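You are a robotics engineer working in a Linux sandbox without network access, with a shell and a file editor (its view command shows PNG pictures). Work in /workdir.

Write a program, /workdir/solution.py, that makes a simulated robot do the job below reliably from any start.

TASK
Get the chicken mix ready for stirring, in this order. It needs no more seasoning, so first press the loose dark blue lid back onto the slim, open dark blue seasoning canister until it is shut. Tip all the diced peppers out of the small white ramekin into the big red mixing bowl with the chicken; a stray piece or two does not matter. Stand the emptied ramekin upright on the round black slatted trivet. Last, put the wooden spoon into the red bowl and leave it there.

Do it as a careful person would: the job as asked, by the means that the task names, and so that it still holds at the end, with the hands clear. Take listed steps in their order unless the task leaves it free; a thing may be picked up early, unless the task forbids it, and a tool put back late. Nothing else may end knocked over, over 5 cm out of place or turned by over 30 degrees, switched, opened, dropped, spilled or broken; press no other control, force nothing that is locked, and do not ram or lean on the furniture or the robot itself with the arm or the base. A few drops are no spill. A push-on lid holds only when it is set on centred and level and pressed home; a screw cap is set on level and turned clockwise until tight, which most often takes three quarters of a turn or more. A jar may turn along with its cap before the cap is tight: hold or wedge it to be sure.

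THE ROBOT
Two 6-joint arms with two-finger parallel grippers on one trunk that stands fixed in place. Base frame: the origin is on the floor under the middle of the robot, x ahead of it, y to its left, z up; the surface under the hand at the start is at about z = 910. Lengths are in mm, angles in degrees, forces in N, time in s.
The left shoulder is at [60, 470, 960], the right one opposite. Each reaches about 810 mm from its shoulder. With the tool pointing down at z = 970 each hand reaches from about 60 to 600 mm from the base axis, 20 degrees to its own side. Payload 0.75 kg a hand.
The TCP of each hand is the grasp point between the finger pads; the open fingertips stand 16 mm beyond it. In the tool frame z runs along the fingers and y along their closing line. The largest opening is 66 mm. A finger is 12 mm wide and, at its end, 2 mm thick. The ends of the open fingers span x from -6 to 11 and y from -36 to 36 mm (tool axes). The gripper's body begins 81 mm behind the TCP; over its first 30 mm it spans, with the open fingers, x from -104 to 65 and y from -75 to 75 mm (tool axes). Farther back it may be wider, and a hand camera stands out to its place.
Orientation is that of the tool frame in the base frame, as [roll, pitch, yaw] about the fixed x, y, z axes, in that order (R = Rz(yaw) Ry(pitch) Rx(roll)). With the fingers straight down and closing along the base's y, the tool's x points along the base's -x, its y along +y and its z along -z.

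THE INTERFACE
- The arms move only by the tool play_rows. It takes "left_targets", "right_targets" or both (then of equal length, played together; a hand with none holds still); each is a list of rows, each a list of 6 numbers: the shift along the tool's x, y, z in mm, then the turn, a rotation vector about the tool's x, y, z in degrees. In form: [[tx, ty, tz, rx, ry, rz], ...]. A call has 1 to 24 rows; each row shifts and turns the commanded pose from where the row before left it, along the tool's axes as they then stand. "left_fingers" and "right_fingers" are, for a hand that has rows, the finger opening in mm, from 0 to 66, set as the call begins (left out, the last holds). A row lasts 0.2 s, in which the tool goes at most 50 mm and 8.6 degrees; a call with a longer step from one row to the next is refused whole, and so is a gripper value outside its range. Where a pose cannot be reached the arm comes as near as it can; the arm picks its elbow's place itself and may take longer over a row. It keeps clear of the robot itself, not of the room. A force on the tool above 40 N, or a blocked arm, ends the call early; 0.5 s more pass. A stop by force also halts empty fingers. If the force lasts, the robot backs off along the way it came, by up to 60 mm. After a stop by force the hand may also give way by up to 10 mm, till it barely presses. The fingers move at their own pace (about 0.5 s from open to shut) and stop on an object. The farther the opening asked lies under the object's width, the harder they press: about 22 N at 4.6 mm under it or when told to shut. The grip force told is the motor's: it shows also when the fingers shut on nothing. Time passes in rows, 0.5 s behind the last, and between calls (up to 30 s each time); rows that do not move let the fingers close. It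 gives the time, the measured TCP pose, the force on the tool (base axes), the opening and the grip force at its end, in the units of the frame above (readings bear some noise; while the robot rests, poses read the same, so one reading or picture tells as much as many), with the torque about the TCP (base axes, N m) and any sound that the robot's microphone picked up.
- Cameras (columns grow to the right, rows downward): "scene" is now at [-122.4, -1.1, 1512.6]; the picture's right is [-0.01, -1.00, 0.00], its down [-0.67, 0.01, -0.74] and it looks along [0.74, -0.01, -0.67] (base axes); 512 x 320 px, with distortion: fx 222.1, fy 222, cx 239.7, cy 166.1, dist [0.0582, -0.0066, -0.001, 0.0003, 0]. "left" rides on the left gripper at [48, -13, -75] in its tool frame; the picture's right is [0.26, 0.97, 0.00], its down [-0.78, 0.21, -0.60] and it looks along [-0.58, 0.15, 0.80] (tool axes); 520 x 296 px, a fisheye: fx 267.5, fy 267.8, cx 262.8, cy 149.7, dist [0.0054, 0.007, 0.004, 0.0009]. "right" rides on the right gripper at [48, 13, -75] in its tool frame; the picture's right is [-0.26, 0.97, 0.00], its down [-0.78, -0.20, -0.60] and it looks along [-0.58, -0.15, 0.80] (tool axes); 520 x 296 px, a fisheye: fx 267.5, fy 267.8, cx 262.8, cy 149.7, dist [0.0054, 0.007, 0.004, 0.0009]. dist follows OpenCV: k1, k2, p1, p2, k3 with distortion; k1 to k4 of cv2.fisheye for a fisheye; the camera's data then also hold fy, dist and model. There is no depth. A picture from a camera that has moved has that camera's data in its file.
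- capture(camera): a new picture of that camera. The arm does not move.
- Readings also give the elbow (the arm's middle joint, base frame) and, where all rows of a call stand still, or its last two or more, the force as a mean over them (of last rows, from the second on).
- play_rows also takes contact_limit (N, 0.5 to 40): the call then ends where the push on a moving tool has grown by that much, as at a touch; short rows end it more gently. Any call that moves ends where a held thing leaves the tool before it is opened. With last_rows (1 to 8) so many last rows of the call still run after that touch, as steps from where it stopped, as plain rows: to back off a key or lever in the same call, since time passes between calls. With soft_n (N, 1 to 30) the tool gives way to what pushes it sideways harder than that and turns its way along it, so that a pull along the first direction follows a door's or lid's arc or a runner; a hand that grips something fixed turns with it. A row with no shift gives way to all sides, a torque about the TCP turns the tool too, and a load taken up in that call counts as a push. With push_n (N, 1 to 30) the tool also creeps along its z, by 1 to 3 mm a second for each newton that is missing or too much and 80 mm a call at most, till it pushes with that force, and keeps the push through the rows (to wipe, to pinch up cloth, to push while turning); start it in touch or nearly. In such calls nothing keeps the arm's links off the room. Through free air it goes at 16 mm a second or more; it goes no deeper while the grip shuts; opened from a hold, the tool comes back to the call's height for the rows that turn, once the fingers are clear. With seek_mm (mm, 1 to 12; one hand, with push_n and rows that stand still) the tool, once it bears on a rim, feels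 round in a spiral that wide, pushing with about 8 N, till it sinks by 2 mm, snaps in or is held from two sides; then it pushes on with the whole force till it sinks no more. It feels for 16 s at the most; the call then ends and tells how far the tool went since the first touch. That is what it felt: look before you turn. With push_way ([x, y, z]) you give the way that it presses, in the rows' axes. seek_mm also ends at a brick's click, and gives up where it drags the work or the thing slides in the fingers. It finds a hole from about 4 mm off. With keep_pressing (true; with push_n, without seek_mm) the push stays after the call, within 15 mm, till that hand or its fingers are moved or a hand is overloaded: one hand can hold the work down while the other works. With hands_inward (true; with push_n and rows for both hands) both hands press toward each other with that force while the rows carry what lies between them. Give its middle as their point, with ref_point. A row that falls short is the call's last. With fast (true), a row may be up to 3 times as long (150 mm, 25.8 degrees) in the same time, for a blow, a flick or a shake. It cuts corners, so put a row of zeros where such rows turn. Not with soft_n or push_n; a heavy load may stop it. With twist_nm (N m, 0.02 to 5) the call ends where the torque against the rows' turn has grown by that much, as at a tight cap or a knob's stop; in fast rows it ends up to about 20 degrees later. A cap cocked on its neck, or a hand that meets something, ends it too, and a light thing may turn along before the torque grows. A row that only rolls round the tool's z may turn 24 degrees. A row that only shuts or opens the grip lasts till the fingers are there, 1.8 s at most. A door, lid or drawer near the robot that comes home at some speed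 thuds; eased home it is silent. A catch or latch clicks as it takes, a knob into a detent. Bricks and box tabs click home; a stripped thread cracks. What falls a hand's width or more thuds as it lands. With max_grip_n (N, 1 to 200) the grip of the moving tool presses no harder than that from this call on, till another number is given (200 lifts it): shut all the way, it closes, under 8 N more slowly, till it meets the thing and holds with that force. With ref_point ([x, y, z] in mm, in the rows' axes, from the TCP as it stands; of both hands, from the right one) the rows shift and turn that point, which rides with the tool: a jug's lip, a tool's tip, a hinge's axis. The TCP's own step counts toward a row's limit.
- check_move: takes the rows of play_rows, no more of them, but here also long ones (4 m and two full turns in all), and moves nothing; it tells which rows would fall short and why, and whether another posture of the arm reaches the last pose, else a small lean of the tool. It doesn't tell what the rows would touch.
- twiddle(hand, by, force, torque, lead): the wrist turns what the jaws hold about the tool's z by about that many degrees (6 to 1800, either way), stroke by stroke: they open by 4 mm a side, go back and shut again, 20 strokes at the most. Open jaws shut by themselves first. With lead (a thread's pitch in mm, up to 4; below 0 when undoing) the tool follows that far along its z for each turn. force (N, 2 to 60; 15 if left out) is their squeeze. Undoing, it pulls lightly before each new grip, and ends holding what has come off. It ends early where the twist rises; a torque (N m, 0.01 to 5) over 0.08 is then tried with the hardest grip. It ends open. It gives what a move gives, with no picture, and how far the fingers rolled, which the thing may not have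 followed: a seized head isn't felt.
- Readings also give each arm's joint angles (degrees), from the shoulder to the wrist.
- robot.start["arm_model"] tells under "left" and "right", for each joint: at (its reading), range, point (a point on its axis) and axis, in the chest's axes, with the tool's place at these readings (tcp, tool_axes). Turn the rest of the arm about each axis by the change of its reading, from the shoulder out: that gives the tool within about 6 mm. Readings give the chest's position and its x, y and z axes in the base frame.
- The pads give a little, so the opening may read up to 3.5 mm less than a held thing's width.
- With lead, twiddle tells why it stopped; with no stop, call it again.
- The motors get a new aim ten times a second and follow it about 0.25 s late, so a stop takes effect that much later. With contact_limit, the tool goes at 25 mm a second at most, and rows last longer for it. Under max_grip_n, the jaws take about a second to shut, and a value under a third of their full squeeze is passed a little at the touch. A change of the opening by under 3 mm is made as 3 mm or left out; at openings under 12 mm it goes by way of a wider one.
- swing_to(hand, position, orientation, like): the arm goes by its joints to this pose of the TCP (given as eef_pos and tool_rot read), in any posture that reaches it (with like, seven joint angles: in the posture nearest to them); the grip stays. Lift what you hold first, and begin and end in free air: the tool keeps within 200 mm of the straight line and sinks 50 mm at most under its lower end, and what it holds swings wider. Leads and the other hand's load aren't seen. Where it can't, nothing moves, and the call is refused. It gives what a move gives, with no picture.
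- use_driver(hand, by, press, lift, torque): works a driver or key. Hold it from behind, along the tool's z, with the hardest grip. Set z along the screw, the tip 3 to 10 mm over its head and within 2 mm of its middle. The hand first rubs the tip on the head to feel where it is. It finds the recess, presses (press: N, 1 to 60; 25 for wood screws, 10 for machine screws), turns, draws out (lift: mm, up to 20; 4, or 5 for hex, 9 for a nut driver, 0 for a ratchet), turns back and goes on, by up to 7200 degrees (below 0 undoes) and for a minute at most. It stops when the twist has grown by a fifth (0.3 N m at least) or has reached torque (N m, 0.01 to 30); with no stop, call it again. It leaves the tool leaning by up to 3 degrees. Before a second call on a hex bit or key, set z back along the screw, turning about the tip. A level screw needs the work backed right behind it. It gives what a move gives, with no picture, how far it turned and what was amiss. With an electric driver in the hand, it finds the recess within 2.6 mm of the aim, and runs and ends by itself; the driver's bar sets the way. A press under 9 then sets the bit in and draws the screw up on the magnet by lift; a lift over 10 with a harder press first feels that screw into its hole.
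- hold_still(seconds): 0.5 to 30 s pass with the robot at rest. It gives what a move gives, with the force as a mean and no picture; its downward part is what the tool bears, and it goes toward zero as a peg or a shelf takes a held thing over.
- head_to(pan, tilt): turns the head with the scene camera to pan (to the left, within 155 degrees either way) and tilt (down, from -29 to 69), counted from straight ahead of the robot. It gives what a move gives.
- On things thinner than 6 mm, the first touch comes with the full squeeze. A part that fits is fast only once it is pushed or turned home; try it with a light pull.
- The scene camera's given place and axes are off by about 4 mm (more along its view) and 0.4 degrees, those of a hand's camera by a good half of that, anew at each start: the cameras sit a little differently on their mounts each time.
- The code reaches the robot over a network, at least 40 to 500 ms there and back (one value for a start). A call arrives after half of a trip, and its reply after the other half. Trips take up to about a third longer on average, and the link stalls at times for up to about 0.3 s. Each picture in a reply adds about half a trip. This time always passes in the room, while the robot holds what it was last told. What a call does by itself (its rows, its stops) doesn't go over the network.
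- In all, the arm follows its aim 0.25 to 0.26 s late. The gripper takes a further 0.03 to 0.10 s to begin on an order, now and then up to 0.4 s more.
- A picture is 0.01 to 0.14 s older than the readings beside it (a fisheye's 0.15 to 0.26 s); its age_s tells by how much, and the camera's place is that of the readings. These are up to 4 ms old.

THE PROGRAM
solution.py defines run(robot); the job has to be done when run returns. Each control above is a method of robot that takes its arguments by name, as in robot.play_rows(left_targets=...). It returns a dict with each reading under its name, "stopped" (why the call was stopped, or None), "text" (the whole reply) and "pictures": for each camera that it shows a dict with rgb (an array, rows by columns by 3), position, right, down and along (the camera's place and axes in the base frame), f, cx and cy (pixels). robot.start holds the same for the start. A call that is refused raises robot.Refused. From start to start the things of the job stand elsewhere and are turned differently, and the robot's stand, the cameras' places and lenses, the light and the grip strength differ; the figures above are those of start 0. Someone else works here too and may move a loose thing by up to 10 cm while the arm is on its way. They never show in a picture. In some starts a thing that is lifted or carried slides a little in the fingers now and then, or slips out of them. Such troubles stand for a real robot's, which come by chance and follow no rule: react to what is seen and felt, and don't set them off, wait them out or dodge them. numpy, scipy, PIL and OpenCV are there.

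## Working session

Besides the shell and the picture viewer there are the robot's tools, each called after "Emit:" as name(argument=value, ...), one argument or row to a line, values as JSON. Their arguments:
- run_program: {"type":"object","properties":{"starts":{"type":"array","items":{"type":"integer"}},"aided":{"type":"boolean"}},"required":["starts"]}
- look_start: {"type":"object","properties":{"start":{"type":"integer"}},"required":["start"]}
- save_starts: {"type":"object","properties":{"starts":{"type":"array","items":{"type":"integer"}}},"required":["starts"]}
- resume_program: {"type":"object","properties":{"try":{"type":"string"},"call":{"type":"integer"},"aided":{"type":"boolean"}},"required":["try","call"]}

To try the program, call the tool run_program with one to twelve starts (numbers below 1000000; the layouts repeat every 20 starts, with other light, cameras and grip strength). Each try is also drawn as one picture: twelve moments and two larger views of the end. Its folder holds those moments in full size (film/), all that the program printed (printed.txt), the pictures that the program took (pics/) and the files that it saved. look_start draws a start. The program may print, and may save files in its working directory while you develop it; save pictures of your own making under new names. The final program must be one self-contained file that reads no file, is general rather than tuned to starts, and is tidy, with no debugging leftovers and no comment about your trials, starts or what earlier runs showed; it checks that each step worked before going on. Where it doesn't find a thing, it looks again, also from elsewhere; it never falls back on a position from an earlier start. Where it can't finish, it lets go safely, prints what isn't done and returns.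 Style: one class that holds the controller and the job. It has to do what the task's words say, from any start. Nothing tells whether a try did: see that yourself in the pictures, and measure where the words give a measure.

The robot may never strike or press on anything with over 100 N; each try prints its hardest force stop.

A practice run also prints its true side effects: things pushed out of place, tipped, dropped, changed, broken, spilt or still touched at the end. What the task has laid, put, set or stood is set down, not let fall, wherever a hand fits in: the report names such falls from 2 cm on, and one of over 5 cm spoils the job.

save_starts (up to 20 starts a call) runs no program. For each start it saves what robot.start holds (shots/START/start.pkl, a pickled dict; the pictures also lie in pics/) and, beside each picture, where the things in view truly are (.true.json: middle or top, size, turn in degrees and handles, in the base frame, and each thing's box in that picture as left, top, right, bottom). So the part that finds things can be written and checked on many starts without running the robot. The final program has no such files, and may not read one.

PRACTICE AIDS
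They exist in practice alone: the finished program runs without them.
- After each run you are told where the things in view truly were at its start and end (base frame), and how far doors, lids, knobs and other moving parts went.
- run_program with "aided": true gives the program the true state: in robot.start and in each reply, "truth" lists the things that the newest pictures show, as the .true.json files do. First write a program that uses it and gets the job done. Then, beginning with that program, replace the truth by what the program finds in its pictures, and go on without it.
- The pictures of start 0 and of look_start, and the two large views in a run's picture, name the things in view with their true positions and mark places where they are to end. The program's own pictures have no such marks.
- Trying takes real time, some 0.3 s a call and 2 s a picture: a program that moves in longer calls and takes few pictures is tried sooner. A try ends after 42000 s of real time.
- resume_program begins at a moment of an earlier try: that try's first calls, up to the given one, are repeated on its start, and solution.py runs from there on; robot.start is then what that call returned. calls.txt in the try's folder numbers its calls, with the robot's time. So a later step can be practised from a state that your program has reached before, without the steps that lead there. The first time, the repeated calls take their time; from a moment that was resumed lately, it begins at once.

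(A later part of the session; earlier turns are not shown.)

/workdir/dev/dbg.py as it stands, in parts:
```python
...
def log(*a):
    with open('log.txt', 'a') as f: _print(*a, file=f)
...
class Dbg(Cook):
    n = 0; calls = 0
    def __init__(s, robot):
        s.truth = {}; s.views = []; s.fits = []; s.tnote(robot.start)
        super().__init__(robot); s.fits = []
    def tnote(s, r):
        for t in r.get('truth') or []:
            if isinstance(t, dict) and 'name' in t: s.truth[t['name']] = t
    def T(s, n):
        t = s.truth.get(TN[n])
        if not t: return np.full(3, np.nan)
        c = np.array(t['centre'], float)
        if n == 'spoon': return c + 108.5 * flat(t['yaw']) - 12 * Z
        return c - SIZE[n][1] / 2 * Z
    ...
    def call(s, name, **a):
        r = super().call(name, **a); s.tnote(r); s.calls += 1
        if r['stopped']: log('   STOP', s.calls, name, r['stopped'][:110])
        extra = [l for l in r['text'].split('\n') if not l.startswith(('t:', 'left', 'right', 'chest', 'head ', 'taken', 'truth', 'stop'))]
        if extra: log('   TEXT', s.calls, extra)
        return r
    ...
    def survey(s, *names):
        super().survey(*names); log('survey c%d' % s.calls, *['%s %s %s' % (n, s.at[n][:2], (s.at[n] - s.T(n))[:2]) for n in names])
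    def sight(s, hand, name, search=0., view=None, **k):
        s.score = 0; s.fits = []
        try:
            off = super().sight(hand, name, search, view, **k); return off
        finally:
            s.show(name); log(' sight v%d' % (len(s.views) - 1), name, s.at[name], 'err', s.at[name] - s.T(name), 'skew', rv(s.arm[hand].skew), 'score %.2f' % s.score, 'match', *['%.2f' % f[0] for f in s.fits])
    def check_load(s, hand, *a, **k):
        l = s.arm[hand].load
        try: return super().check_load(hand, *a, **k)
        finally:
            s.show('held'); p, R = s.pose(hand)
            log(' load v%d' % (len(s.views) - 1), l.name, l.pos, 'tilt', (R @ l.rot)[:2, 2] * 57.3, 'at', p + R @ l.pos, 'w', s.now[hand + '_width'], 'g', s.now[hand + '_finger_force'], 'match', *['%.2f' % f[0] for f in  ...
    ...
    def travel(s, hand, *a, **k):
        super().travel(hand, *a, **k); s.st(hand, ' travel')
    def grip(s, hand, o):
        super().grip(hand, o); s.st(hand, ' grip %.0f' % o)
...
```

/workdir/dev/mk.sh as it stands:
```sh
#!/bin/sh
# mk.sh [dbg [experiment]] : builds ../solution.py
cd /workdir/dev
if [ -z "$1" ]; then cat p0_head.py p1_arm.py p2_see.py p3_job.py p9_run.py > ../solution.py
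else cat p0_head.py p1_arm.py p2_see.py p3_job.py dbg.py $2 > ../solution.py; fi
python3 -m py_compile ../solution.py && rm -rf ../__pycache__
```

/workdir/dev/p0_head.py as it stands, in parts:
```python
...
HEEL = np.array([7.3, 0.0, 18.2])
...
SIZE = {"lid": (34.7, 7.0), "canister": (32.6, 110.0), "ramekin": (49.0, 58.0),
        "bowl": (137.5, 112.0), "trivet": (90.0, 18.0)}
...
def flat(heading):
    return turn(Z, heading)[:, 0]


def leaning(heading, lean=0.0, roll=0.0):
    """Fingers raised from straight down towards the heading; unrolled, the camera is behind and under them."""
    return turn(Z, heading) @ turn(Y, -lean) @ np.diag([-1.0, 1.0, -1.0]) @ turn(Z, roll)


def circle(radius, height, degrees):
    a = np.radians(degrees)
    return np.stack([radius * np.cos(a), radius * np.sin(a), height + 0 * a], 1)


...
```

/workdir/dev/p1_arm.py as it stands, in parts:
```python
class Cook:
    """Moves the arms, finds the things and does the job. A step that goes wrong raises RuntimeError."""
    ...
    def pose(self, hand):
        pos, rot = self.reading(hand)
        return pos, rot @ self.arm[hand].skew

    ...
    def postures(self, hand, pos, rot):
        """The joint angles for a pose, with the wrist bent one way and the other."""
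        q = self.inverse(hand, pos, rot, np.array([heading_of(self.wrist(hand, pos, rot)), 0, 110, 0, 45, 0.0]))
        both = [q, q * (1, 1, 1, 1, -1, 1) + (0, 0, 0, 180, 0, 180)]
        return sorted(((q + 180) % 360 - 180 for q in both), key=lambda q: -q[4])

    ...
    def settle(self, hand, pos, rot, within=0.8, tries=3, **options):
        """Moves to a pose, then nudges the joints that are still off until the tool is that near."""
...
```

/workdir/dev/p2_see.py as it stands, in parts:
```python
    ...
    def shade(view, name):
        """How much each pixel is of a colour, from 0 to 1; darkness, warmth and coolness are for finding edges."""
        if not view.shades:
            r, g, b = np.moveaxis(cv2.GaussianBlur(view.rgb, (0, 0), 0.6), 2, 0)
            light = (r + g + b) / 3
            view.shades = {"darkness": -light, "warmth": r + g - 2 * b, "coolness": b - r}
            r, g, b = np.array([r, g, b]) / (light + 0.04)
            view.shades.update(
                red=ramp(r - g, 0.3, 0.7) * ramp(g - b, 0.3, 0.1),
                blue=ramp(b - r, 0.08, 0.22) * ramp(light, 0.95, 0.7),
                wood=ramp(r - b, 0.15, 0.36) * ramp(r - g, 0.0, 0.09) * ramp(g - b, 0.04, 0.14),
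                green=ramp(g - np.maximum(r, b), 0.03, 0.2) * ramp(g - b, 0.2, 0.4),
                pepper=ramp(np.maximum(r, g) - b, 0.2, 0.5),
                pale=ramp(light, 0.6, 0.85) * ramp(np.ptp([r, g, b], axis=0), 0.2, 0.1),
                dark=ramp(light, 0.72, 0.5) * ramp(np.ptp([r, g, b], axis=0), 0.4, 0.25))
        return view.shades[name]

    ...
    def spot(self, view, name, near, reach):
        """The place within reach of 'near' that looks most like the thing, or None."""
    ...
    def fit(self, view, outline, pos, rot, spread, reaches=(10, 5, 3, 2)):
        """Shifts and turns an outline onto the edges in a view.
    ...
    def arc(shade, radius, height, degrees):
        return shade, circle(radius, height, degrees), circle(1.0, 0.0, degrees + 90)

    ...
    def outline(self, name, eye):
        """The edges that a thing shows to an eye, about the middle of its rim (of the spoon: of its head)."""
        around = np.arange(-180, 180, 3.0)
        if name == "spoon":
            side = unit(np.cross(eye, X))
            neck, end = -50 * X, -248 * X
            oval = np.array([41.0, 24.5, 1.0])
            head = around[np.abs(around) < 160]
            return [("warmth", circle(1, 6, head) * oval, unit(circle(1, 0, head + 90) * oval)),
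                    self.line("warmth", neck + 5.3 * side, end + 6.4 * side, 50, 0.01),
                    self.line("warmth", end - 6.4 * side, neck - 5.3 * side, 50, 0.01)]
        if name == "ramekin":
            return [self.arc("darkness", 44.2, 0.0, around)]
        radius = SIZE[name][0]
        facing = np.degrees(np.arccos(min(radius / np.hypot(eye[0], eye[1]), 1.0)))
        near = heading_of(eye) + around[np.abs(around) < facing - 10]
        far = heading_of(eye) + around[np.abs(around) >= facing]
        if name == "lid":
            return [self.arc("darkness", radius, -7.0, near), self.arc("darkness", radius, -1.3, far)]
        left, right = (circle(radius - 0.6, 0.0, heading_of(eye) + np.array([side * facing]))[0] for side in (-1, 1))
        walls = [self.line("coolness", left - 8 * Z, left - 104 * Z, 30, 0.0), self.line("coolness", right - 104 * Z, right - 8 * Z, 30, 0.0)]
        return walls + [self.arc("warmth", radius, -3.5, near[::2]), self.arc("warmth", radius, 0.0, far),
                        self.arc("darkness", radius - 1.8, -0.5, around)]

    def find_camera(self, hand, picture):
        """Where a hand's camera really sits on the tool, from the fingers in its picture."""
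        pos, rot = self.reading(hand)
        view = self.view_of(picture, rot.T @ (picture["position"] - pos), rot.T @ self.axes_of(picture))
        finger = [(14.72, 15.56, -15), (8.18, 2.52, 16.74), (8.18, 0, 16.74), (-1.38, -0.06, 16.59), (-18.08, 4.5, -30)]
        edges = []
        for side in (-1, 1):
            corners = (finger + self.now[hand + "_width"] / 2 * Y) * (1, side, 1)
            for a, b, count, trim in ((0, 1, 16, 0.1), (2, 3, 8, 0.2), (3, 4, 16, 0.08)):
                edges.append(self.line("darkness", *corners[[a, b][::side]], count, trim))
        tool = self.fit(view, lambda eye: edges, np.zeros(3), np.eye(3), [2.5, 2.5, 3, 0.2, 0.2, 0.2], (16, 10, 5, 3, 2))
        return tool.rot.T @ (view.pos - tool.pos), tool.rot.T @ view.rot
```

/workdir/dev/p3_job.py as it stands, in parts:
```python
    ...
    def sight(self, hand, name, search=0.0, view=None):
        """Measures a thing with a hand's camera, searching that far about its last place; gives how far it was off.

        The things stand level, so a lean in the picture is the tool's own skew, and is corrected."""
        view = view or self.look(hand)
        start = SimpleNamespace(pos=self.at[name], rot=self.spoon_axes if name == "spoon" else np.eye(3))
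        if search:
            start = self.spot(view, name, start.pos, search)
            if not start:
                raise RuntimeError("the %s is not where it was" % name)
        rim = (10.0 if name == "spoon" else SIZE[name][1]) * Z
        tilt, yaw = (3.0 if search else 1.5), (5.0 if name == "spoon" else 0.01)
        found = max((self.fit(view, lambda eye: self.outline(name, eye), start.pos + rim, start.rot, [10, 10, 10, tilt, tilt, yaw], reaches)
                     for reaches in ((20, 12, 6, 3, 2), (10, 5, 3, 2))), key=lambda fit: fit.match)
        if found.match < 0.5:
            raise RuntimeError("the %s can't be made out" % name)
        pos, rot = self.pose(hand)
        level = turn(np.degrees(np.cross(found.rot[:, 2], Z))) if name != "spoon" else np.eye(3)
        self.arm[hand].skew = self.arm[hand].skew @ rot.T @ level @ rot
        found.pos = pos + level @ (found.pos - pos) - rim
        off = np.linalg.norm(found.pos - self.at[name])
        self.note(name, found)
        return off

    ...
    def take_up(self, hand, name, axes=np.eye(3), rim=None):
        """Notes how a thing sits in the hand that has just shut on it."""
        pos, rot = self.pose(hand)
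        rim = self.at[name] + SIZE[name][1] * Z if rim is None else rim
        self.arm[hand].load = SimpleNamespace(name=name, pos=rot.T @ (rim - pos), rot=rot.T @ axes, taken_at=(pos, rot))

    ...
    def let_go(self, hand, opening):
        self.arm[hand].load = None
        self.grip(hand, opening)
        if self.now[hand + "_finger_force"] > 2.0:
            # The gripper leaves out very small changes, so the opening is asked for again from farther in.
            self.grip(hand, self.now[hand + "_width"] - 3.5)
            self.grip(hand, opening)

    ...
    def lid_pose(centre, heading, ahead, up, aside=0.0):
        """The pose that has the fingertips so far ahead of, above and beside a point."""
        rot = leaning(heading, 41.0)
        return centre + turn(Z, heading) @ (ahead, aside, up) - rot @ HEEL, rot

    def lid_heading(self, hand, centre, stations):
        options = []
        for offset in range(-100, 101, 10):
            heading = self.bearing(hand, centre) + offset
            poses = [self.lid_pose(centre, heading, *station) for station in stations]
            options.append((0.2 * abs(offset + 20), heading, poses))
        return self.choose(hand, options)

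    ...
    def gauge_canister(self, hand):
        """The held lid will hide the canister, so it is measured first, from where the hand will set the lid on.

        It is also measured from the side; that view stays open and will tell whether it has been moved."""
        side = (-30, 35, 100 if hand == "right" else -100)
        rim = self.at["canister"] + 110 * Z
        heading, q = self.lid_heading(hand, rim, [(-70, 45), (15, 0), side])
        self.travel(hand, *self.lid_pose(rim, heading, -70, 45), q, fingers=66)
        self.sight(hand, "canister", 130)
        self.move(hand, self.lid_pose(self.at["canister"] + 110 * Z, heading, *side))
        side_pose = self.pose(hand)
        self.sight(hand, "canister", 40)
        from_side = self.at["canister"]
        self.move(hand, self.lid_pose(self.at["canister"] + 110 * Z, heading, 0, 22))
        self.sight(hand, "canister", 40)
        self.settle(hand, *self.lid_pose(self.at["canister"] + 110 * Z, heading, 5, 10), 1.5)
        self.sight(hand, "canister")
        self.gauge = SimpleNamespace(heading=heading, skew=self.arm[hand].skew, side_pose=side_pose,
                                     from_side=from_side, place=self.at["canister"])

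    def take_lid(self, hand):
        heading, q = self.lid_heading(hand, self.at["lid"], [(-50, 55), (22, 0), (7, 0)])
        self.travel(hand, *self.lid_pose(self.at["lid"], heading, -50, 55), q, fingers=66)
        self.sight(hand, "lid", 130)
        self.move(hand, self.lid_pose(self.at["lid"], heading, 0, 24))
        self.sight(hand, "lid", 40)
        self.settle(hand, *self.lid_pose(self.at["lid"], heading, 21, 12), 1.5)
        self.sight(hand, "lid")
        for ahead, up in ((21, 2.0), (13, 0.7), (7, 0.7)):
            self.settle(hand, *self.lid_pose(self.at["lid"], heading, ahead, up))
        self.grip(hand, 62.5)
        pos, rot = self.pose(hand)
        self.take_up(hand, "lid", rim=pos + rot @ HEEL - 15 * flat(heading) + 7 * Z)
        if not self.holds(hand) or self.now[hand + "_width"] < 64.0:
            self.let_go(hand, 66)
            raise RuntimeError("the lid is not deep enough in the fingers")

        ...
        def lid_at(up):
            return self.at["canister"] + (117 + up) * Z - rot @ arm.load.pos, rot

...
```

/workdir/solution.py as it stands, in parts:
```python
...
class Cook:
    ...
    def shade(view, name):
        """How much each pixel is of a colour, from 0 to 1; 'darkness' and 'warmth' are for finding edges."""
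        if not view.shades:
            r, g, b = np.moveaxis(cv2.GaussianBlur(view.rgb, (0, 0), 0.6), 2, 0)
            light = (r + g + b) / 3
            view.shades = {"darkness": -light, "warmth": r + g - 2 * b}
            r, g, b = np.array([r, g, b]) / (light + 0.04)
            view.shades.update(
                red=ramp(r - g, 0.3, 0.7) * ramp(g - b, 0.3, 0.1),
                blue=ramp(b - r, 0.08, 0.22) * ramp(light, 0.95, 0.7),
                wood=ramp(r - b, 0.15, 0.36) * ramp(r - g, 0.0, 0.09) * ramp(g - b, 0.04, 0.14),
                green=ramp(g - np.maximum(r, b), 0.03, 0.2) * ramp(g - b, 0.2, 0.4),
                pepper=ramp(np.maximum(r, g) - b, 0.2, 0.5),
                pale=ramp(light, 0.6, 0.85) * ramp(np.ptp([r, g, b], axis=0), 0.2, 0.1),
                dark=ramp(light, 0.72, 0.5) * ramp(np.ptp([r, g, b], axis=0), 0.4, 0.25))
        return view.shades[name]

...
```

View /workdir/dev/m.png

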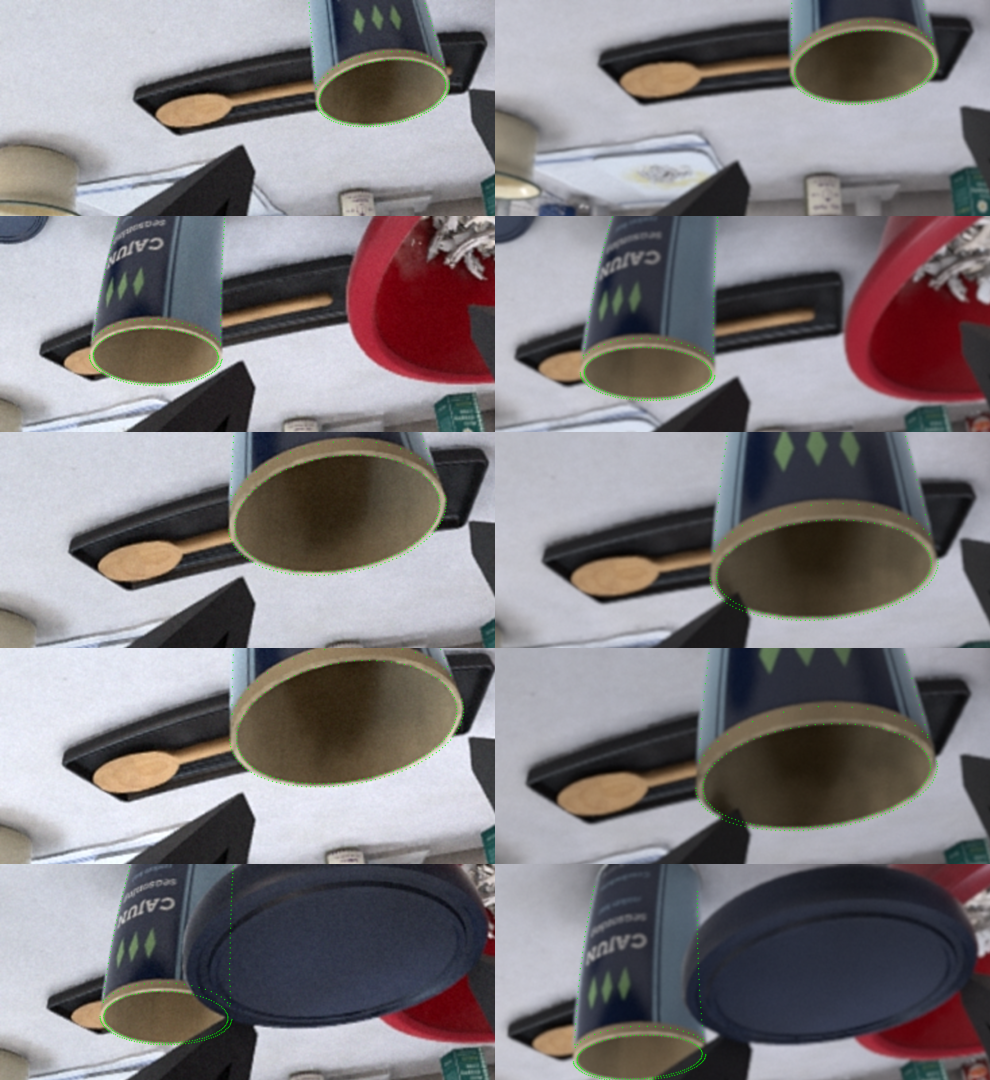

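```bash
cd /workdir/dev; python3 - <<'EOF'
s=open('p2_see.py').read()
s=s.replace(''', "coolness": b - r}''','''}''').replace("darkness, warmth and coolness are for finding edges","'darkness' and 'warmth' are for finding edges")
a=s.index('        left, right = (circle(radius - 0.6'); b=s.index('    def find_camera')
s=s[:a]+'''        return [self.arc("warmth", radius, -4.3, near[::2]), self.arc("warmth", radius - 0.2, 0.0, far),
                self.arc("darkness", radius - 1.8, -0.5, around)]

'''+s[b:]
open('p2_see.py','w').write(s)
s=open('p3_job.py').read()
a=s.index('        start = SimpleNamespace(pos=self.at[name]'); b=s.index('        if found.match < 0.5:')
s=s[:a]+'''        rim = (10.0 if name == "spoon" else SIZE[name][1]) * Z
        spread = [10, 10, 10] + [3.0 if search else 1.5] * 2 + [5.0 if name == "spoon" else 0.01]
        starts = [SimpleNamespace(pos=self.at[name], rot=self.spoon_axes if name == "spoon" else np.eye(3)),
                  search and self.spot(view, name, self.at[name], search)]
        found = max((self.fit(view, lambda eye: self.outline(name, eye), start.pos + rim, start.rot, spread, reaches)
                     for start in starts if start for reaches in ((20, 12, 6, 3, 2), (10, 5, 3, 2))), key=lambda fit: fit.match)
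'''+s[b:]
s=s.replace("side = (-30, 35, 100 if","side = (-30, 38, 110 if")
s=s.replace('''        self.let_go(hand, 66)
        self.move(hand, (lid_at(25)[0] + 4 * flat(gauge.heading), rot), step=8)''','''        away = lid_at(25)[0] + 4 * flat(gauge.heading)
        self.let_go(hand, 66)
        self.move(hand, (away, rot), step=8)''')
open('p3_job.py','w').write(s)
s=open('dbg.py').read()
s=s.replace("    def grip(s, hand, o):","""    def settle(s, hand, pos, rot, *a, **k):
        c = s.calls; s.first = None; super().settle(hand, pos, rot, *a, **k); log('   settle', s.calls - c, 'first', s.first - pos, 'end', s.pose(hand)[0] - pos)
    def move(s, hand, *p, **k):
        r = super().move(hand, *p, **k); s.first = s.pose(hand)[0]
        if np.linalg.norm(s.first - p[-1][0]) > 4 and not r: log('   move miss', s.first - p[-1][0])
        return r
    def grip(s, hand, o):""")
open('dbg.py','w').write(s)
EOF
./mk.sh dbg; cat > last.sh <<'EOF'
#!/bin/sh
# last.sh [pattern] : logs of the newest run_program call
cd /workdir; n=$(ls -dt runs/* | head -1 | sed 's/_start.*//')
for r in $(ls -d ${n}_start* | sort -V); do echo "== $r"; grep -E "${1:-.}" $r/log.txt | cut -c1-${2:-230}; done
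EOF
chmod +x last.sh
```

```text
(no output)
```

Emit:
run_program(
  starts=[15,0],
  aided=true,
)

```text
start 15: the program ran to its end; ended at 67 s after 60 calls; force stops 0; side effects: none; picture: runs/017_start15/film.png
truly, at the start (base frame, mm): seasoning canister middle [500.0, -180.0, 965.0], turned -90.0 degrees; ramekin middle [460.0, 290.0, 939.0], turned -90.0 degrees; mixing bowl middle [500.0, 50.0, 966.0], turned -90.0 degrees; trivet middle [440.0, 460.0, 919.0], turned -90.0 degrees; wooden spoon middle [637.0, -245.0, 922.0], turned -89.0 degrees; canister lid middle [440.0, -280.0, 914.0], turned -90.0 degrees
truly, at the end (base frame, mm): seasoning canister middle [499.0, -181.0, 965.0], turned -90.0 degrees; ramekin middle [460.0, 290.0, 939.0], turned -90.0 degrees; mixing bowl middle [500.0, 50.0, 966.0], turned -90.0 degrees; trivet middle [440.0, 460.0, 919.0], turned -90.0 degrees; wooden spoon middle [637.0, -245.0, 922.0], turned -89.0 degrees; canister lid middle [500.0, -181.0, 1020.0], turned -86.0 degrees; spoon rest middle [637.0, -235.0, 917.0], turned -89.0 degrees
truly, parts that move: right pan cupboard door turns from 0 (shut) to 108 (open) degrees: 0 at the start, 0 to 0 on the way, 0 at the end

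start 0: the program ran to its end; ended at 39 s after 34 calls; force stops 0; side effects: none; picture: runs/017_start0/film.png
truly, at the start (base frame, mm): seasoning canister middle [400.0, -280.0, 965.0], turned -90.0 degrees; ramekin middle [360.0, 190.0, 939.0], turned -90.0 degrees; mixing bowl middle [400.0, -50.0, 966.0], turned -90.0 degrees; trivet middle [340.0, 360.0, 919.0], turned -90.0 degrees; wooden spoon middle [537.0, -345.0, 922.0], turned -89.0 degrees; canister lid middle [340.0, -380.0, 914.0], turned -90.0 degrees; spoon rest middle [537.0, -335.0, 917.0], turned -89.0 degrees; top worktop unit drawer middle [458.0, 370.0, 780.0], slid to 0.0 (shut 0.0, open 475.0)
truly, at the end (base frame, mm): seasoning canister middle [400.0, -280.0, 965.0], turned -90.0 degrees; ramekin middle [360.0, 190.0, 939.0], turned -90.0 degrees; mixing bowl middle [400.0, -50.0, 966.0], turned -90.0 degrees; trivet middle [340.0, 360.0, 919.0], turned -90.0 degrees; wooden spoon middle [537.0, -345.0, 922.0], turned -89.0 degrees; canister lid middle [332.0, -378.0, 914.0], turned -91.0 degrees; spoon rest middle [537.0, -335.0, 917.0], turned -89.0 degrees; top worktop unit drawer middle [458.0, 370.0, 780.0], slid to 0.0 (shut 0.0, open 475.0); chip bowl middle [580.0, -750.0, 953.0], turned -90.0 degrees; right pan cupboard door middle [259.0, -503.0, 511.0], turned to 0.0 degrees (shut 0.0, open 108.0)
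truly, parts that move: top worktop unit drawer slides from 0 (shut) to 475 (open) mm: 0 at the start, 0 to 0 on the way, 0 at the end; right pan cupboard door turns from 0 (shut) to 108 (open) degrees: 0 at the start, 0 to 0 on the way, 0 at the end
```

```bash
/workdir/dev/last.sh
```

```text
== runs/017_start0
survey c1 canister [ 400.9 -285.9] [ 0.9 -5.9] lid [ 333.6 -384.9] [-6.4 -4.9] bowl [390.6 -54.4] [-9.4 -4.4]
 choose 8.363899089302553 [ 49. -29. 122. -30.  57.  50.]
 travel      c3 t=4 pos [ 325.9 -296.3 1086. ] lead [-2.  -1.7  5.8] F [9.1 9.5 7. ] w 65.9 g 0.0 q [ 48 -29 122 -30  57  49]
 sight v1 canister [ 397.7 -278.6  910.3] err [-2.3  1.4  0.3] skew [ 1.6 -0.6 -1.4] score 0.78 match 0.97 0.97 0.97 0.97
 sight v2 canister [ 396.9 -280.6  909.5] err [-3.1 -0.6 -0.5] skew [ 1.6 -0.9 -1.4] score 0.71 match 0.84 0.84 0.85 0.60
   move miss [-2.8  2.9  0.8]
 sight v3 canister [ 397.3 -278.6  910.5] err [-2.7  1.4  0.5] skew [ 1.6 -0.6 -1.4] score 0.92 match 0.94 0.94 0.94 0.94
   settle 4 first [-1.8  1.5  1.1] end [-0.4  0.9 -0.9]
 sight v4 canister [ 397.5 -279.1  910.5] err [-2.5  0.9  0.5] skew [ 1.6 -0.4 -1.4] score 0.00 match 0.95 0.95
 choose -12.71593118062907 [ 54. -35. 146. -44.  60.  87.]
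 travel      c16 t=19 pos [ 278.9 -372.6  985.2] lead [ 0.3  1.3 -1.6] F [ 0.3 -1.1  7.4] w 65.9 g 0.0 q [ 53 -37 146 -43  58  86]
 sight v5 lid [ 335.6 -379.3  905.7] err [-4.4  0.7 -4.8] skew [ 1.3 -0.5 -1.2] score 0.95 match 1.00 1.00 1.00 1.00
 sight v6 lid [ 335.4 -379.4  907.5] err [-4.6  0.6 -3. ] skew [ 1.4 -0.1 -1.2] score 0.91 match 0.99 0.99 0.99 0.99
   settle 3 first [-1.3 -0.3 -1.2] end [ 0.7  0.7 -0.1]
 sight v7 lid [ 338.  -379.5  908.2] err [-2.   0.5 -2.3] skew [ 1.5 -0.6 -1.3] score 0.00 match 0.99 0.99
   settle 2 first [ 1.3 -0.1  1.1] end [ 0.4 -0.3 -0.3]
   settle 4 first [ 1.  -0.   1.2] end [-0.9 -0.2  0.4]
   settle 3 first [-0.6 -0.4  0.5] end [ 0.4 -0.5  0.1]
 grip 62     c33 t=36 pos [ 339.3 -380.2  927.6] lead [3.7 2.4 3.7] F [-7.8 -2.8  0.5] w 63.7 g 7.2 q [ 37 -20 148 -55  36  91]
 grip 66     c34 t=38 pos [ 339.1 -380.2  927.4] lead [3.9 2.4 3.9] F [-0.6  1.8 -0.1] w 65.9 g 0.1 q [ 37 -20 148 -54  36  91]
Traceback (most recent call last):
  File "solution.py", line 788, in run
    try: j.run()
         ~~~~~^^
  File "solution.py", line 700, in run
    self.shut_canister()
    ~~~~~~~~~~~~~~~~~~^^
  File "solution.py", line 607, in shut_canister
    self.take_lid(hand)
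    ~~~~~~~~~~~~~^^^^^^
  File "solution.py", line 646, in take_lid
    raise RuntimeError("the lid is not deep enough in the fingers")
RuntimeError: the lid is not deep enough in the fingers
END t=38 calls 34 lid [332.0, -378.0, 914.0] tilt 0 yaw -91.0 canister [400.0, -280.0, 965.0] tilt 0 yaw -90.0 ramekin [360.0, 190.0, 939.0] tilt 0 yaw -90.0 bowl [400.0, -50.0, 966.0] tilt 0 yaw -90.0 trivet [340.0, 360.0, 919.0]
== runs/017_start15
survey c1 canister [ 522.4 -180.4] [22.4 -0.4] lid [ 454.5 -278.3] [14.5  1.7] bowl [514.   53.1] [14.   3.1]
 choose 12.056712903666991 [ 44.  -0.  95. -26.  52.  42.]
 travel      c3 t=4 pos [ 447.8 -195.8 1083.9] lead [0.  1.  1.2] F [1.  0.5 6.5] w 66.0 g 0.0 q [ 44   0  95 -26  52  41]
 sight v1 canister [ 499.2 -185.1  906.8] err [-0.8 -5.1 -3.2] skew [ 4.2 -2.3 -3.6] score 0.87 match 0.91 0.00 0.90 0.91
 sight v2 canister [ 497.2 -186.5  907.7] err [-2.8 -6.5 -2.3] skew [ 4.3 -3.1 -3.8] score 0.68 match 0.87 0.87 0.87 0.87
 sight v3 canister [ 499.3 -184.8  909.7] err [-0.7 -4.8 -0.3] skew [ 4.6 -1.7 -3.9] score 0.93 match 0.93 0.93 0.94 0.94
   settle 1 first [-0.7  0.3 -0.5] end [-0.7  0.3 -0.5]
 sight v4 canister [ 499.1 -184.9  909.7] err [-0.9 -4.9 -0.3] skew [ 4.4 -1.8 -3.7] score 0.00 match 0.90 0.90
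 choose 5.920257679956599 [ 40. -11. 127. -40.  35.  61.]
 travel      c13 t=14 pos [ 399.7 -283.7  984.5] lead [ 0.  -0.8 -0.5] F [0.5 2.1 7.1] w 66.0 g 0.1 q [ 36 -12 127 -29  31  53]
 sight v5 lid [ 438.  -287.6  906.4] err [-2.  -7.6 -4.1] skew [ 4.3 -1.  -3.6] score 0.96 match 0.69 0.68 1.00 1.00
 sight v6 lid [ 439.  -287.3  908.4] err [-1.  -7.3 -2.1] skew [ 4.1 -0.6 -3.4] score 0.83 match 0.99 0.99 0.99 0.99
   settle 2 first [-1.3 -1.4 -1. ] end [ 1.4 -0.4  0.1]
 sight v7 lid [ 440.7 -286.7  909.1] err [ 0.7 -6.7 -1.4] skew [ 4.2 -1.4 -3.5] score 0.00 match 0.94 0.94
   settle 1 first [0.1 0.2 0.5] end [0.1 0.2 0.5]
   settle 4 first [1.5 1.5 0.6] end [0.6 0.8 0.7]
   settle 1 first [-0.3 -0.2 -0.1] end [-0.3 -0.2 -0.1]
 grip 62     c26 t=25 pos [ 439.9 -286.4  928.4] lead [ 1.7  1.9 13.1] F [4.6 3.  0.8] w 64.9 g 13.6 q [ 31   0 127 -38  19  60]
 load v8 lid [15.2 -0.2  3.1] tilt [-1.   0.9] at [ 429.7  -86.3 1057.6] w 64.7 g 13.8 match 0.72 0.72 | true lid [431.0, -82.0, 1057.0] tilt 1 yaw -87.0 [ 500. -180.  910.]
 sight v8 canister [ 497.6 -187.3  907.7] err [-2.4 -7.3 -2.3] skew [ 4.3 -2.9 -3.7] score 0.64 match 0.85 0.85 0.85 0.66
 load v9 lid [15.   0.   2.8] tilt [-0.7 -0.2] at [ 499.  -184.2 1049.1] w 64.7 g 13.6 match 0.71 0.71 | true lid [499.0, -180.0, 1046.0] tilt 0 yaw -87.0 [ 500. -180.  910.]
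   settle 1 first [ 0.3 -0.   0.4] end [ 0.3 -0.   0.4]
   settle 4 first [0.3 0.5 0.2] end [ 0.1 -0.1  0.3]
   settle 5 first [0.6 0.2 0.1] end [0.4 0.4 0.3]
   settle 5 first [ 1.  -0.2  2. ] end [ 1.4  0.5 -0.2]
   settle 1 first [ 0.4 -0.3 -0.1] end [ 0.4 -0.3 -0.1]
 load v10 lid [15.1  0.1  2.9] tilt [-0.9  0.2] at [ 499.5 -185.1 1023. ] w 64.7 g 13.3 match 0.73 0.73 | true lid [499.0, -180.0, 1020.0] tilt 0 yaw -87.0 [ 499. -181.  910.]
 grip 66     c49 t=50 pos [ 508.6 -183.2 1035.1] lead [-1.4 -2.  21.4] F [10.4  9.1  0.8] w 66.0 g 0.1 q [ 37  11  90 -16  42  35]
 choose 10 [33. 22. 59.  0. 89. -0.]
 sight v11 lid [ 498.2 -179.1 1018. ] err [-1.8  1.9  1.5] skew [ 4.6 -0.  -3.7] score 0.00 match 0.59 0.29
   settle 2 first [ 0.1  0.3 -2.1] end [0.3 0.3 1. ]
   STOP 56 play_rows stopped in row 2 (right hand): the force on the tool changed by as much as was asked; the commanded pose now l
 touch True  c56 t=58 pos [ 498.7 -178.9 1043.7] lead [0. 0. 0.] F [21.8 13.9 11.4] w 0.0 g 24.0 q [32 28 54  5 88  2]
 touch False c57 t=64 pos [ 495.4 -181.4 1043.6] lead [  2.    2.1 -28.7] F [ 8.9  4.9 23.4] w 0.0 g 23.4 q [32 23 63  5 79  1]
   move miss [-2.3 -2.  40.2]
   move miss [-4.  -2.9 16.2]
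   move miss [-4.5 -3.4 14.9]
 sight v12 lid [ 499.  -178.2 1019. ] err [-1.   2.8  2.5] skew [ 4.2 -0.3 -3.6] score 0.00 match 0.58 0.58
Traceback (most recent call last):
  File "solution.py", line 788, in run
    try: j.run()
         ~~~~~^^
  File "solution.py", line 700, in run
    self.shut_canister()
    ~~~~~~~~~~~~~~~~~~^^
  File "solution.py", line 609, in shut_canister
    self.press_lid(hand)
    ~~~~~~~~~~~~~~^^^^^^
  File "solution.py", line 695, in press_lid
    raise RuntimeError("the lid has not snapped home")
RuntimeError: the lid has not snapped home
END t=66 calls 60 lid [500.0, -181.0, 1020.0] tilt 0 yaw -86.0 canister [499.0, -181.0, 965.0] tilt 0 yaw -90.0 ramekin [460.0, 290.0, 939.0] tilt 0 yaw -90.0 bowl [500.0, 50.0, 966.0] tilt 0 yaw -90.0 trivet [440.0, 460.0, 919.0]
```

```bash
cd /workdir/dev; sed -i "s/r\['stopped'\]\[:110\]/r['stopped'][:s.long]/; s/    n = 0; calls = 0/    n = 0; calls = 0; long = 70/" dbg.py; cat > e1.py <<'EOF'
class E(Dbg):
    long = 600
    def settle(s, *a, **k): Cook.settle(s, *a, **k)
    def run(s):
        s.survey('lid', 'canister', 'bowl'); h = 'right'
        V = {'drag': [(21, 12), (21, 2), (13, .7), (7, .7)],
             'wedge': [(21, 12), (21, 2), (13, .7), (10, .7), (10, 6), (7, 6), (7, 3), (7, .7)],
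             'down12': [(12, 12), (12, 4), (12, .7)],
             'down9': [(9, 12), (9, 4), (9, .7)],
             'diag': [(17, 12), (17, 6), (8, .7)]}
        heading, q = s.lid_heading(h, s.at['lid'], [(-50, 55), (22, 0), (7, 0)])
        s.travel(h, *s.lid_pose(s.at['lid'], heading, -50, 55), q, fingers=66)
        s.sight(h, 'lid', 130); home = s.at['lid'].copy()
        for name in list(V) * 2:
            s.move(h, s.lid_pose(s.at['lid'], heading, -5, 22)); s.sight(h, 'lid', 40)
            s.settle(h, *s.lid_pose(s.at['lid'], heading, 5, 12), 1.5); s.sight(h, 'lid')
            t0 = s.T('lid')
            for a, u in V[name]: s.settle(h, *s.lid_pose(s.at['lid'], heading, a, u), .8 if u < 5 else 1.5)
            F = s.now[h + '_ft_force']; w0 = s.now[h + '_width'], s.now[h + '_finger_force']
            s.grip(h, 62.5); w1 = s.now[h + '_width'], s.now[h + '_finger_force']
            pos, rot = s.pose(h)
            s.take_up(h, 'lid', rim=pos + rot @ HEEL - 15 * flat(heading) + 7 * Z)
            try:
                s.move(h, (pos + 25 * Z, rot), step=10); s.check_load(h); l = s.arm[h].load
                log('RES', name, 'F', F, w0, w1, 'lifted', s.now[h + '_width'], s.now[h + '_finger_force'], l.pos, (rot @ l.rot)[:2, 2] * 57.3, s.T('lid') - t0)
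                s.settle(h, home + 7.5 * Z - rot @ l.pos, rot)
                s.at['lid'] = home.copy()
            except RuntimeError as e: log('RES', name, F, w0, w1, e)
            s.let_go(h, 66); pos, rot = s.pose(h); s.move(h, (pos + 20 * Z + 6 * flat(heading), rot), step=8)
        # stop offset
        rot = leaning(heading, 10)
        for p in ((330, -470, 935), (470, -560, 935)):
            p = np.array(p, float); p[:2] += home[:2] - (340, -380)
            s.travel(h, p + 30 * Z, rot, s.postures(h, p, rot)[0], fingers=0); s.move(h, (p + 10 * Z, rot))
            s.move(h, (p - 80 * Z, rot), step=5, contact_limit=15); s.move(h, (p + 30 * Z, rot)); log('RES after', s.pose(h)[0] - p - 30 * Z)
EXP = E
EOF
./mk.sh dbg e1.py
```

```text
(no output)
```

Emit:
run_program(
  starts=[0,3,9],
  aided=true,
)

```text
start 0: the program ran to its end; ended at 34 s after 30 calls; force stops 0; side effects: seasoning can/cap is still touched; picture: runs/018_start0/film.png
truly, at the start (base frame, mm): seasoning canister middle [400.0, -280.0, 965.0], turned -90.0 degrees; ramekin middle [360.0, 190.0, 939.0], turned -90.0 degrees; mixing bowl middle [400.0, -50.0, 966.0], turned -90.0 degrees; trivet middle [340.0, 360.0, 919.0], turned -90.0 degrees; wooden spoon middle [537.0, -345.0, 922.0], turned -89.0 degrees; canister lid middle [340.0, -380.0, 914.0], turned -90.0 degrees; spoon rest middle [537.0, -335.0, 917.0], turned -89.0 degrees; top worktop unit drawer middle [458.0, 370.0, 780.0], slid to 0.0 (shut 0.0, open 475.0)
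truly, at the end (base frame, mm): seasoning canister middle [400.0, -280.0, 965.0], turned -90.0 degrees; ramekin middle [360.0, 190.0, 939.0], turned -90.0 degrees; mixing bowl middle [400.0, -50.0, 966.0], turned -90.0 degrees; trivet middle [340.0, 360.0, 919.0], turned -90.0 degrees; wooden spoon middle [537.0, -345.0, 922.0], turned -89.0 degrees; canister lid middle [321.0, -375.0, 933.0], turned -91.0 degrees; spoon rest middle [537.0, -335.0, 917.0], turned -89.0 degrees; top worktop unit drawer middle [458.0, 370.0, 780.0], slid to 0.0 (shut 0.0, open 475.0); chip bowl middle [580.0, -750.0, 953.0], turned -90.0 degrees
truly, parts that move: top worktop unit drawer slides from 0 (shut) to 475 (open) mm: 0 at the start, 0 to 0 on the way, 0 at the end; right pan cupboard door turns from 0 (shut) to 108 (open) degrees: 0 at the start, 0 to 0 on the way, 0 at the end

start 3: the program ran to its end; ended at 248 s after 262 calls; force stops 0; side effects: none; picture: runs/018_start3/film.png
truly, at the start (base frame, mm): seasoning canister middle [400.0, -280.0, 965.0], turned -90.0 degrees; ramekin middle [360.0, 190.0, 939.0], turned -90.0 degrees; mixing bowl middle [400.0, -50.0, 966.0], turned -90.0 degrees; trivet middle [340.0, 360.0, 919.0], turned -90.0 degrees; wooden spoon middle [537.0, -345.0, 922.0], turned -89.0 degrees; canister lid middle [340.0, -380.0, 914.0], turned -90.0 degrees; spoon rest middle [537.0, -335.0, 917.0], turned -89.0 degrees; top worktop unit drawer middle [458.0, 370.0, 780.0], slid to 0.0 (shut 0.0, open 475.0)
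truly, at the end (base frame, mm): seasoning canister middle [400.0, -280.0, 965.0], turned -90.0 degrees; ramekin middle [360.0, 190.0, 939.0], turned -90.0 degrees; mixing bowl middle [400.0, -50.0, 966.0], turned -90.0 degrees; trivet middle [340.0, 360.0, 919.0], turned -90.0 degrees; wooden spoon middle [537.0, -345.0, 922.0], turned -89.0 degrees; chip bowl middle [580.0, -750.0, 953.0], turned -90.0 degrees; canister lid middle [344.0, -380.0, 914.0], turned -93.0 degrees; spoon rest middle [537.0, -335.0, 917.0], turned -89.0 degrees; chopping board middle [874.0, -595.0, 920.0], turned -96.0 degrees; top worktop unit drawer middle [458.0, 370.0, 780.0], slid to 0.0 (shut 0.0, open 475.0); kitchen towel middle [914.0, -663.0, 913.0], its own corners [[697.0, -471.0, 915.0], [684.0, -830.0, 914.0], [1123.0, -848.0, 918.0], [1137.0, -491.0, 913.0]], 100% lying open
truly, parts that move: top worktop unit drawer slides from 0 (shut) to 475 (open) mm: 0 at the start, 0 to 0 on the way, 0 at the end; right pan cupboard door turns from 0 (shut) to 108 (open) degrees: 0 at the start, 0 to 0 on the way, 0 at the end

start 9: the program ran to its end; ended at 64 s after 66 calls; force stops 0; side effects: seasoning can/cap is still touched; picture: runs/018_start9/film.png
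truly, at the start (base frame, mm): seasoning canister middle [400.0, -230.0, 965.0], turned -90.0 degrees; ramekin middle [360.0, 240.0, 939.0], turned -90.0 degrees; mixing bowl middle [400.0, 0.0, 966.0], turned -90.0 degrees; trivet middle [340.0, 410.0, 919.0], turned -90.0 degrees; wooden spoon middle [537.0, -295.0, 922.0], turned -89.0 degrees; canister lid middle [340.0, -330.0, 914.0], turned -90.0 degrees; spoon rest middle [537.0, -285.0, 917.0], turned -89.0 degrees; top worktop unit drawer middle [458.0, 420.0, 780.0], slid to 0.0 (shut 0.0, open 475.0); chip bowl middle [580.0, -700.0, 953.0], turned -90.0 degrees
truly, at the end (base frame, mm): seasoning canister middle [400.0, -230.0, 965.0], turned -90.0 degrees; ramekin middle [360.0, 240.0, 939.0], turned -90.0 degrees; mixing bowl middle [400.0, 0.0, 966.0], turned -90.0 degrees; trivet middle [340.0, 410.0, 919.0], turned -90.0 degrees; wooden spoon middle [537.0, -295.0, 922.0], turned -89.0 degrees; canister lid middle [320.0, -335.0, 936.0], turned -89.0 degrees; spoon rest middle [537.0, -285.0, 917.0], turned -89.0 degrees; top worktop unit drawer middle [458.0, 420.0, 780.0], slid to 0.0 (shut 0.0, open 475.0); chip bowl middle [580.0, -700.0, 953.0], turned -90.0 degrees
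truly, parts that move: top worktop unit drawer slides from 0 (shut) to 475 (open) mm: 0 at the start, 0 to 0 on the way, 0 at the end; right pan cupboard door turns from 0 (shut) to 108 (open) degrees: 0 at the start, 0 to 0 on the way, 0 at the end
```

```bash
/workdir/dev/last.sh 'RES|STOP|touch|Error' 400
```

```text
== runs/018_start0
RES drag F [9.0, 7.0, 0.6] (65.9, 0.1) (65.3, 13.4) lifted 65.3 13.8 [14.7 -0.1  3.5] [-0.5  0.4] [-10.   1.  24.]
    raise RuntimeError("the %s can't be made out" % name)
RuntimeError: the lid can't be made out
== runs/018_start3
RES drag F [-6.3, -7.8, 0.6] (66.0, 0.1) (65.1, 12.3) lifted 65.1 12.1 [15.   0.1  2.8] [-0.2 -0.1] [-9.  4. 24.]
RES wedge F [-1.7, 1.9, 7.6] (66.0, 0.0) (64.9, 12.8) lifted 64.6 12.6 [15.2 -0.2  2.4] [-0.1 -0. ] [-9.  2. 23.]
   STOP 78 play_rows stopped in row 3 (right hand): the held thing left the tool; the commanded pose is now the measured one
RES down12 [-3.1, -1.2, 7.7] (66.0, 0.0) (65.1, 13.2) stopped in row 3 (right hand): the held thing left the tool; the commanded pose is now the measured one
RES down9 [-8.9, 2.6, 23.5] (66.0, 0.0) (64.4, 4.0) the lid has slipped
RES diag F [-4.4, -1.5, 4.1] (66.0, 0.0) (64.9, 12.6) lifted 64.6 13.0 [15.2 -0.2  2.6] [-0.2 -0.1] [-6.  2. 27.]
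   STOP 147 play_rows stopped in row 3 (right hand): the held thing left the tool; the commanded pose is now the measured one
RES drag [-7.6, -1.9, 4.5] (66.0, 0.1) (65.5, 14.8) stopped in row 3 (right hand): the held thing left the tool; the commanded pose is now the measured one
RES wedge F [-5.9, -5.0, -4.0] (66.0, 0.0) (63.5, 7.1) lifted 63.5 6.6 [16.7 -0.2  1.4] [0.1 0.1] [-9.  3. 29.]
   STOP 187 play_rows stopped in row 1 (right hand): the held thing left the tool; the commanded pose is now the measured one
RES wedge [-5.9, -5.0, -4.0] (66.0, 0.0) (63.5, 7.1) stopped in row 1 (right hand): the held thing left the tool; the commanded pose is now the measured one
   STOP 206 play_rows stopped in row 3 (right hand): the held thing left the tool; the commanded pose is now the measured one
RES down12 [0.0, -2.0, 2.4] (66.0, 0.5) (64.6, 12.6) stopped in row 3 (right hand): the held thing left the tool; the commanded pose is now the measured one
RES down9 [5.8, 6.1, 19.3] (65.8, 0.0) (64.6, 5.3) the lid has slipped
RES diag F [-9.5, -4.3, -0.7] (65.8, 0.0) (63.7, 5.9) lifted 63.7 5.8 [16.5 -0.4  1.9] [ 0.1 -0.6] [-7.  5. 27.]
   STOP 248 play_rows stopped in row 1 (right hand): the held thing left the tool; the commanded pose is now the measured one
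RES diag [-9.5, -4.3, -0.7] (65.8, 0.0) (63.7, 5.9) stopped in row 1 (right hand): the held thing left the tool; the commanded pose is now the measured one
   STOP 255 play_rows stopped in row 6 (right hand): the force on the tool changed by as much as was asked; the commanded pose now lies on the row's line, as far along as the tool got
 touch True  c255 t=238 pos [ 341.9 -464.8  928.5] lead [0. 0. 0.] F [-1.6  0.2 -3.3] w 0.0 g 20.6 q [  6 -17 135 -10  48  21]
RES after [-1.2  0.1  0.9]
   STOP 261 play_rows stopped in row 8 (right hand): the force on the tool changed by as much as was asked; the commanded pose now lies on the row's line, as far along as the tool got
 touch True  c261 t=247 pos [ 481.6 -554.   928.6] lead [0. 0. 0.] F [-13.    2.9  -3.4] w 0.0 g 20.9 q [-10   9 105  -4  51   2]
RES after [ 2.1 -1.4  4.1]
== runs/018_start9
RES drag F [-7.7, -10.4, 0.5] (66.0, 0.1) (65.3, 10.7) lifted 65.3 10.3 [14.9  0.2  2.1] [-0.3  0.1] [-10.  -1.  24.]
RES wedge F [1.1, 3.7, 6.8] (66.0, 0.6) (65.6, 10.9) lifted 65.6 10.8 [14.6  0.2  3.6] [-0.5 -0.2] [-8. -3. 25.]
    raise RuntimeError("the %s can't be made out" % name)
RuntimeError: the lid can't be made out
```

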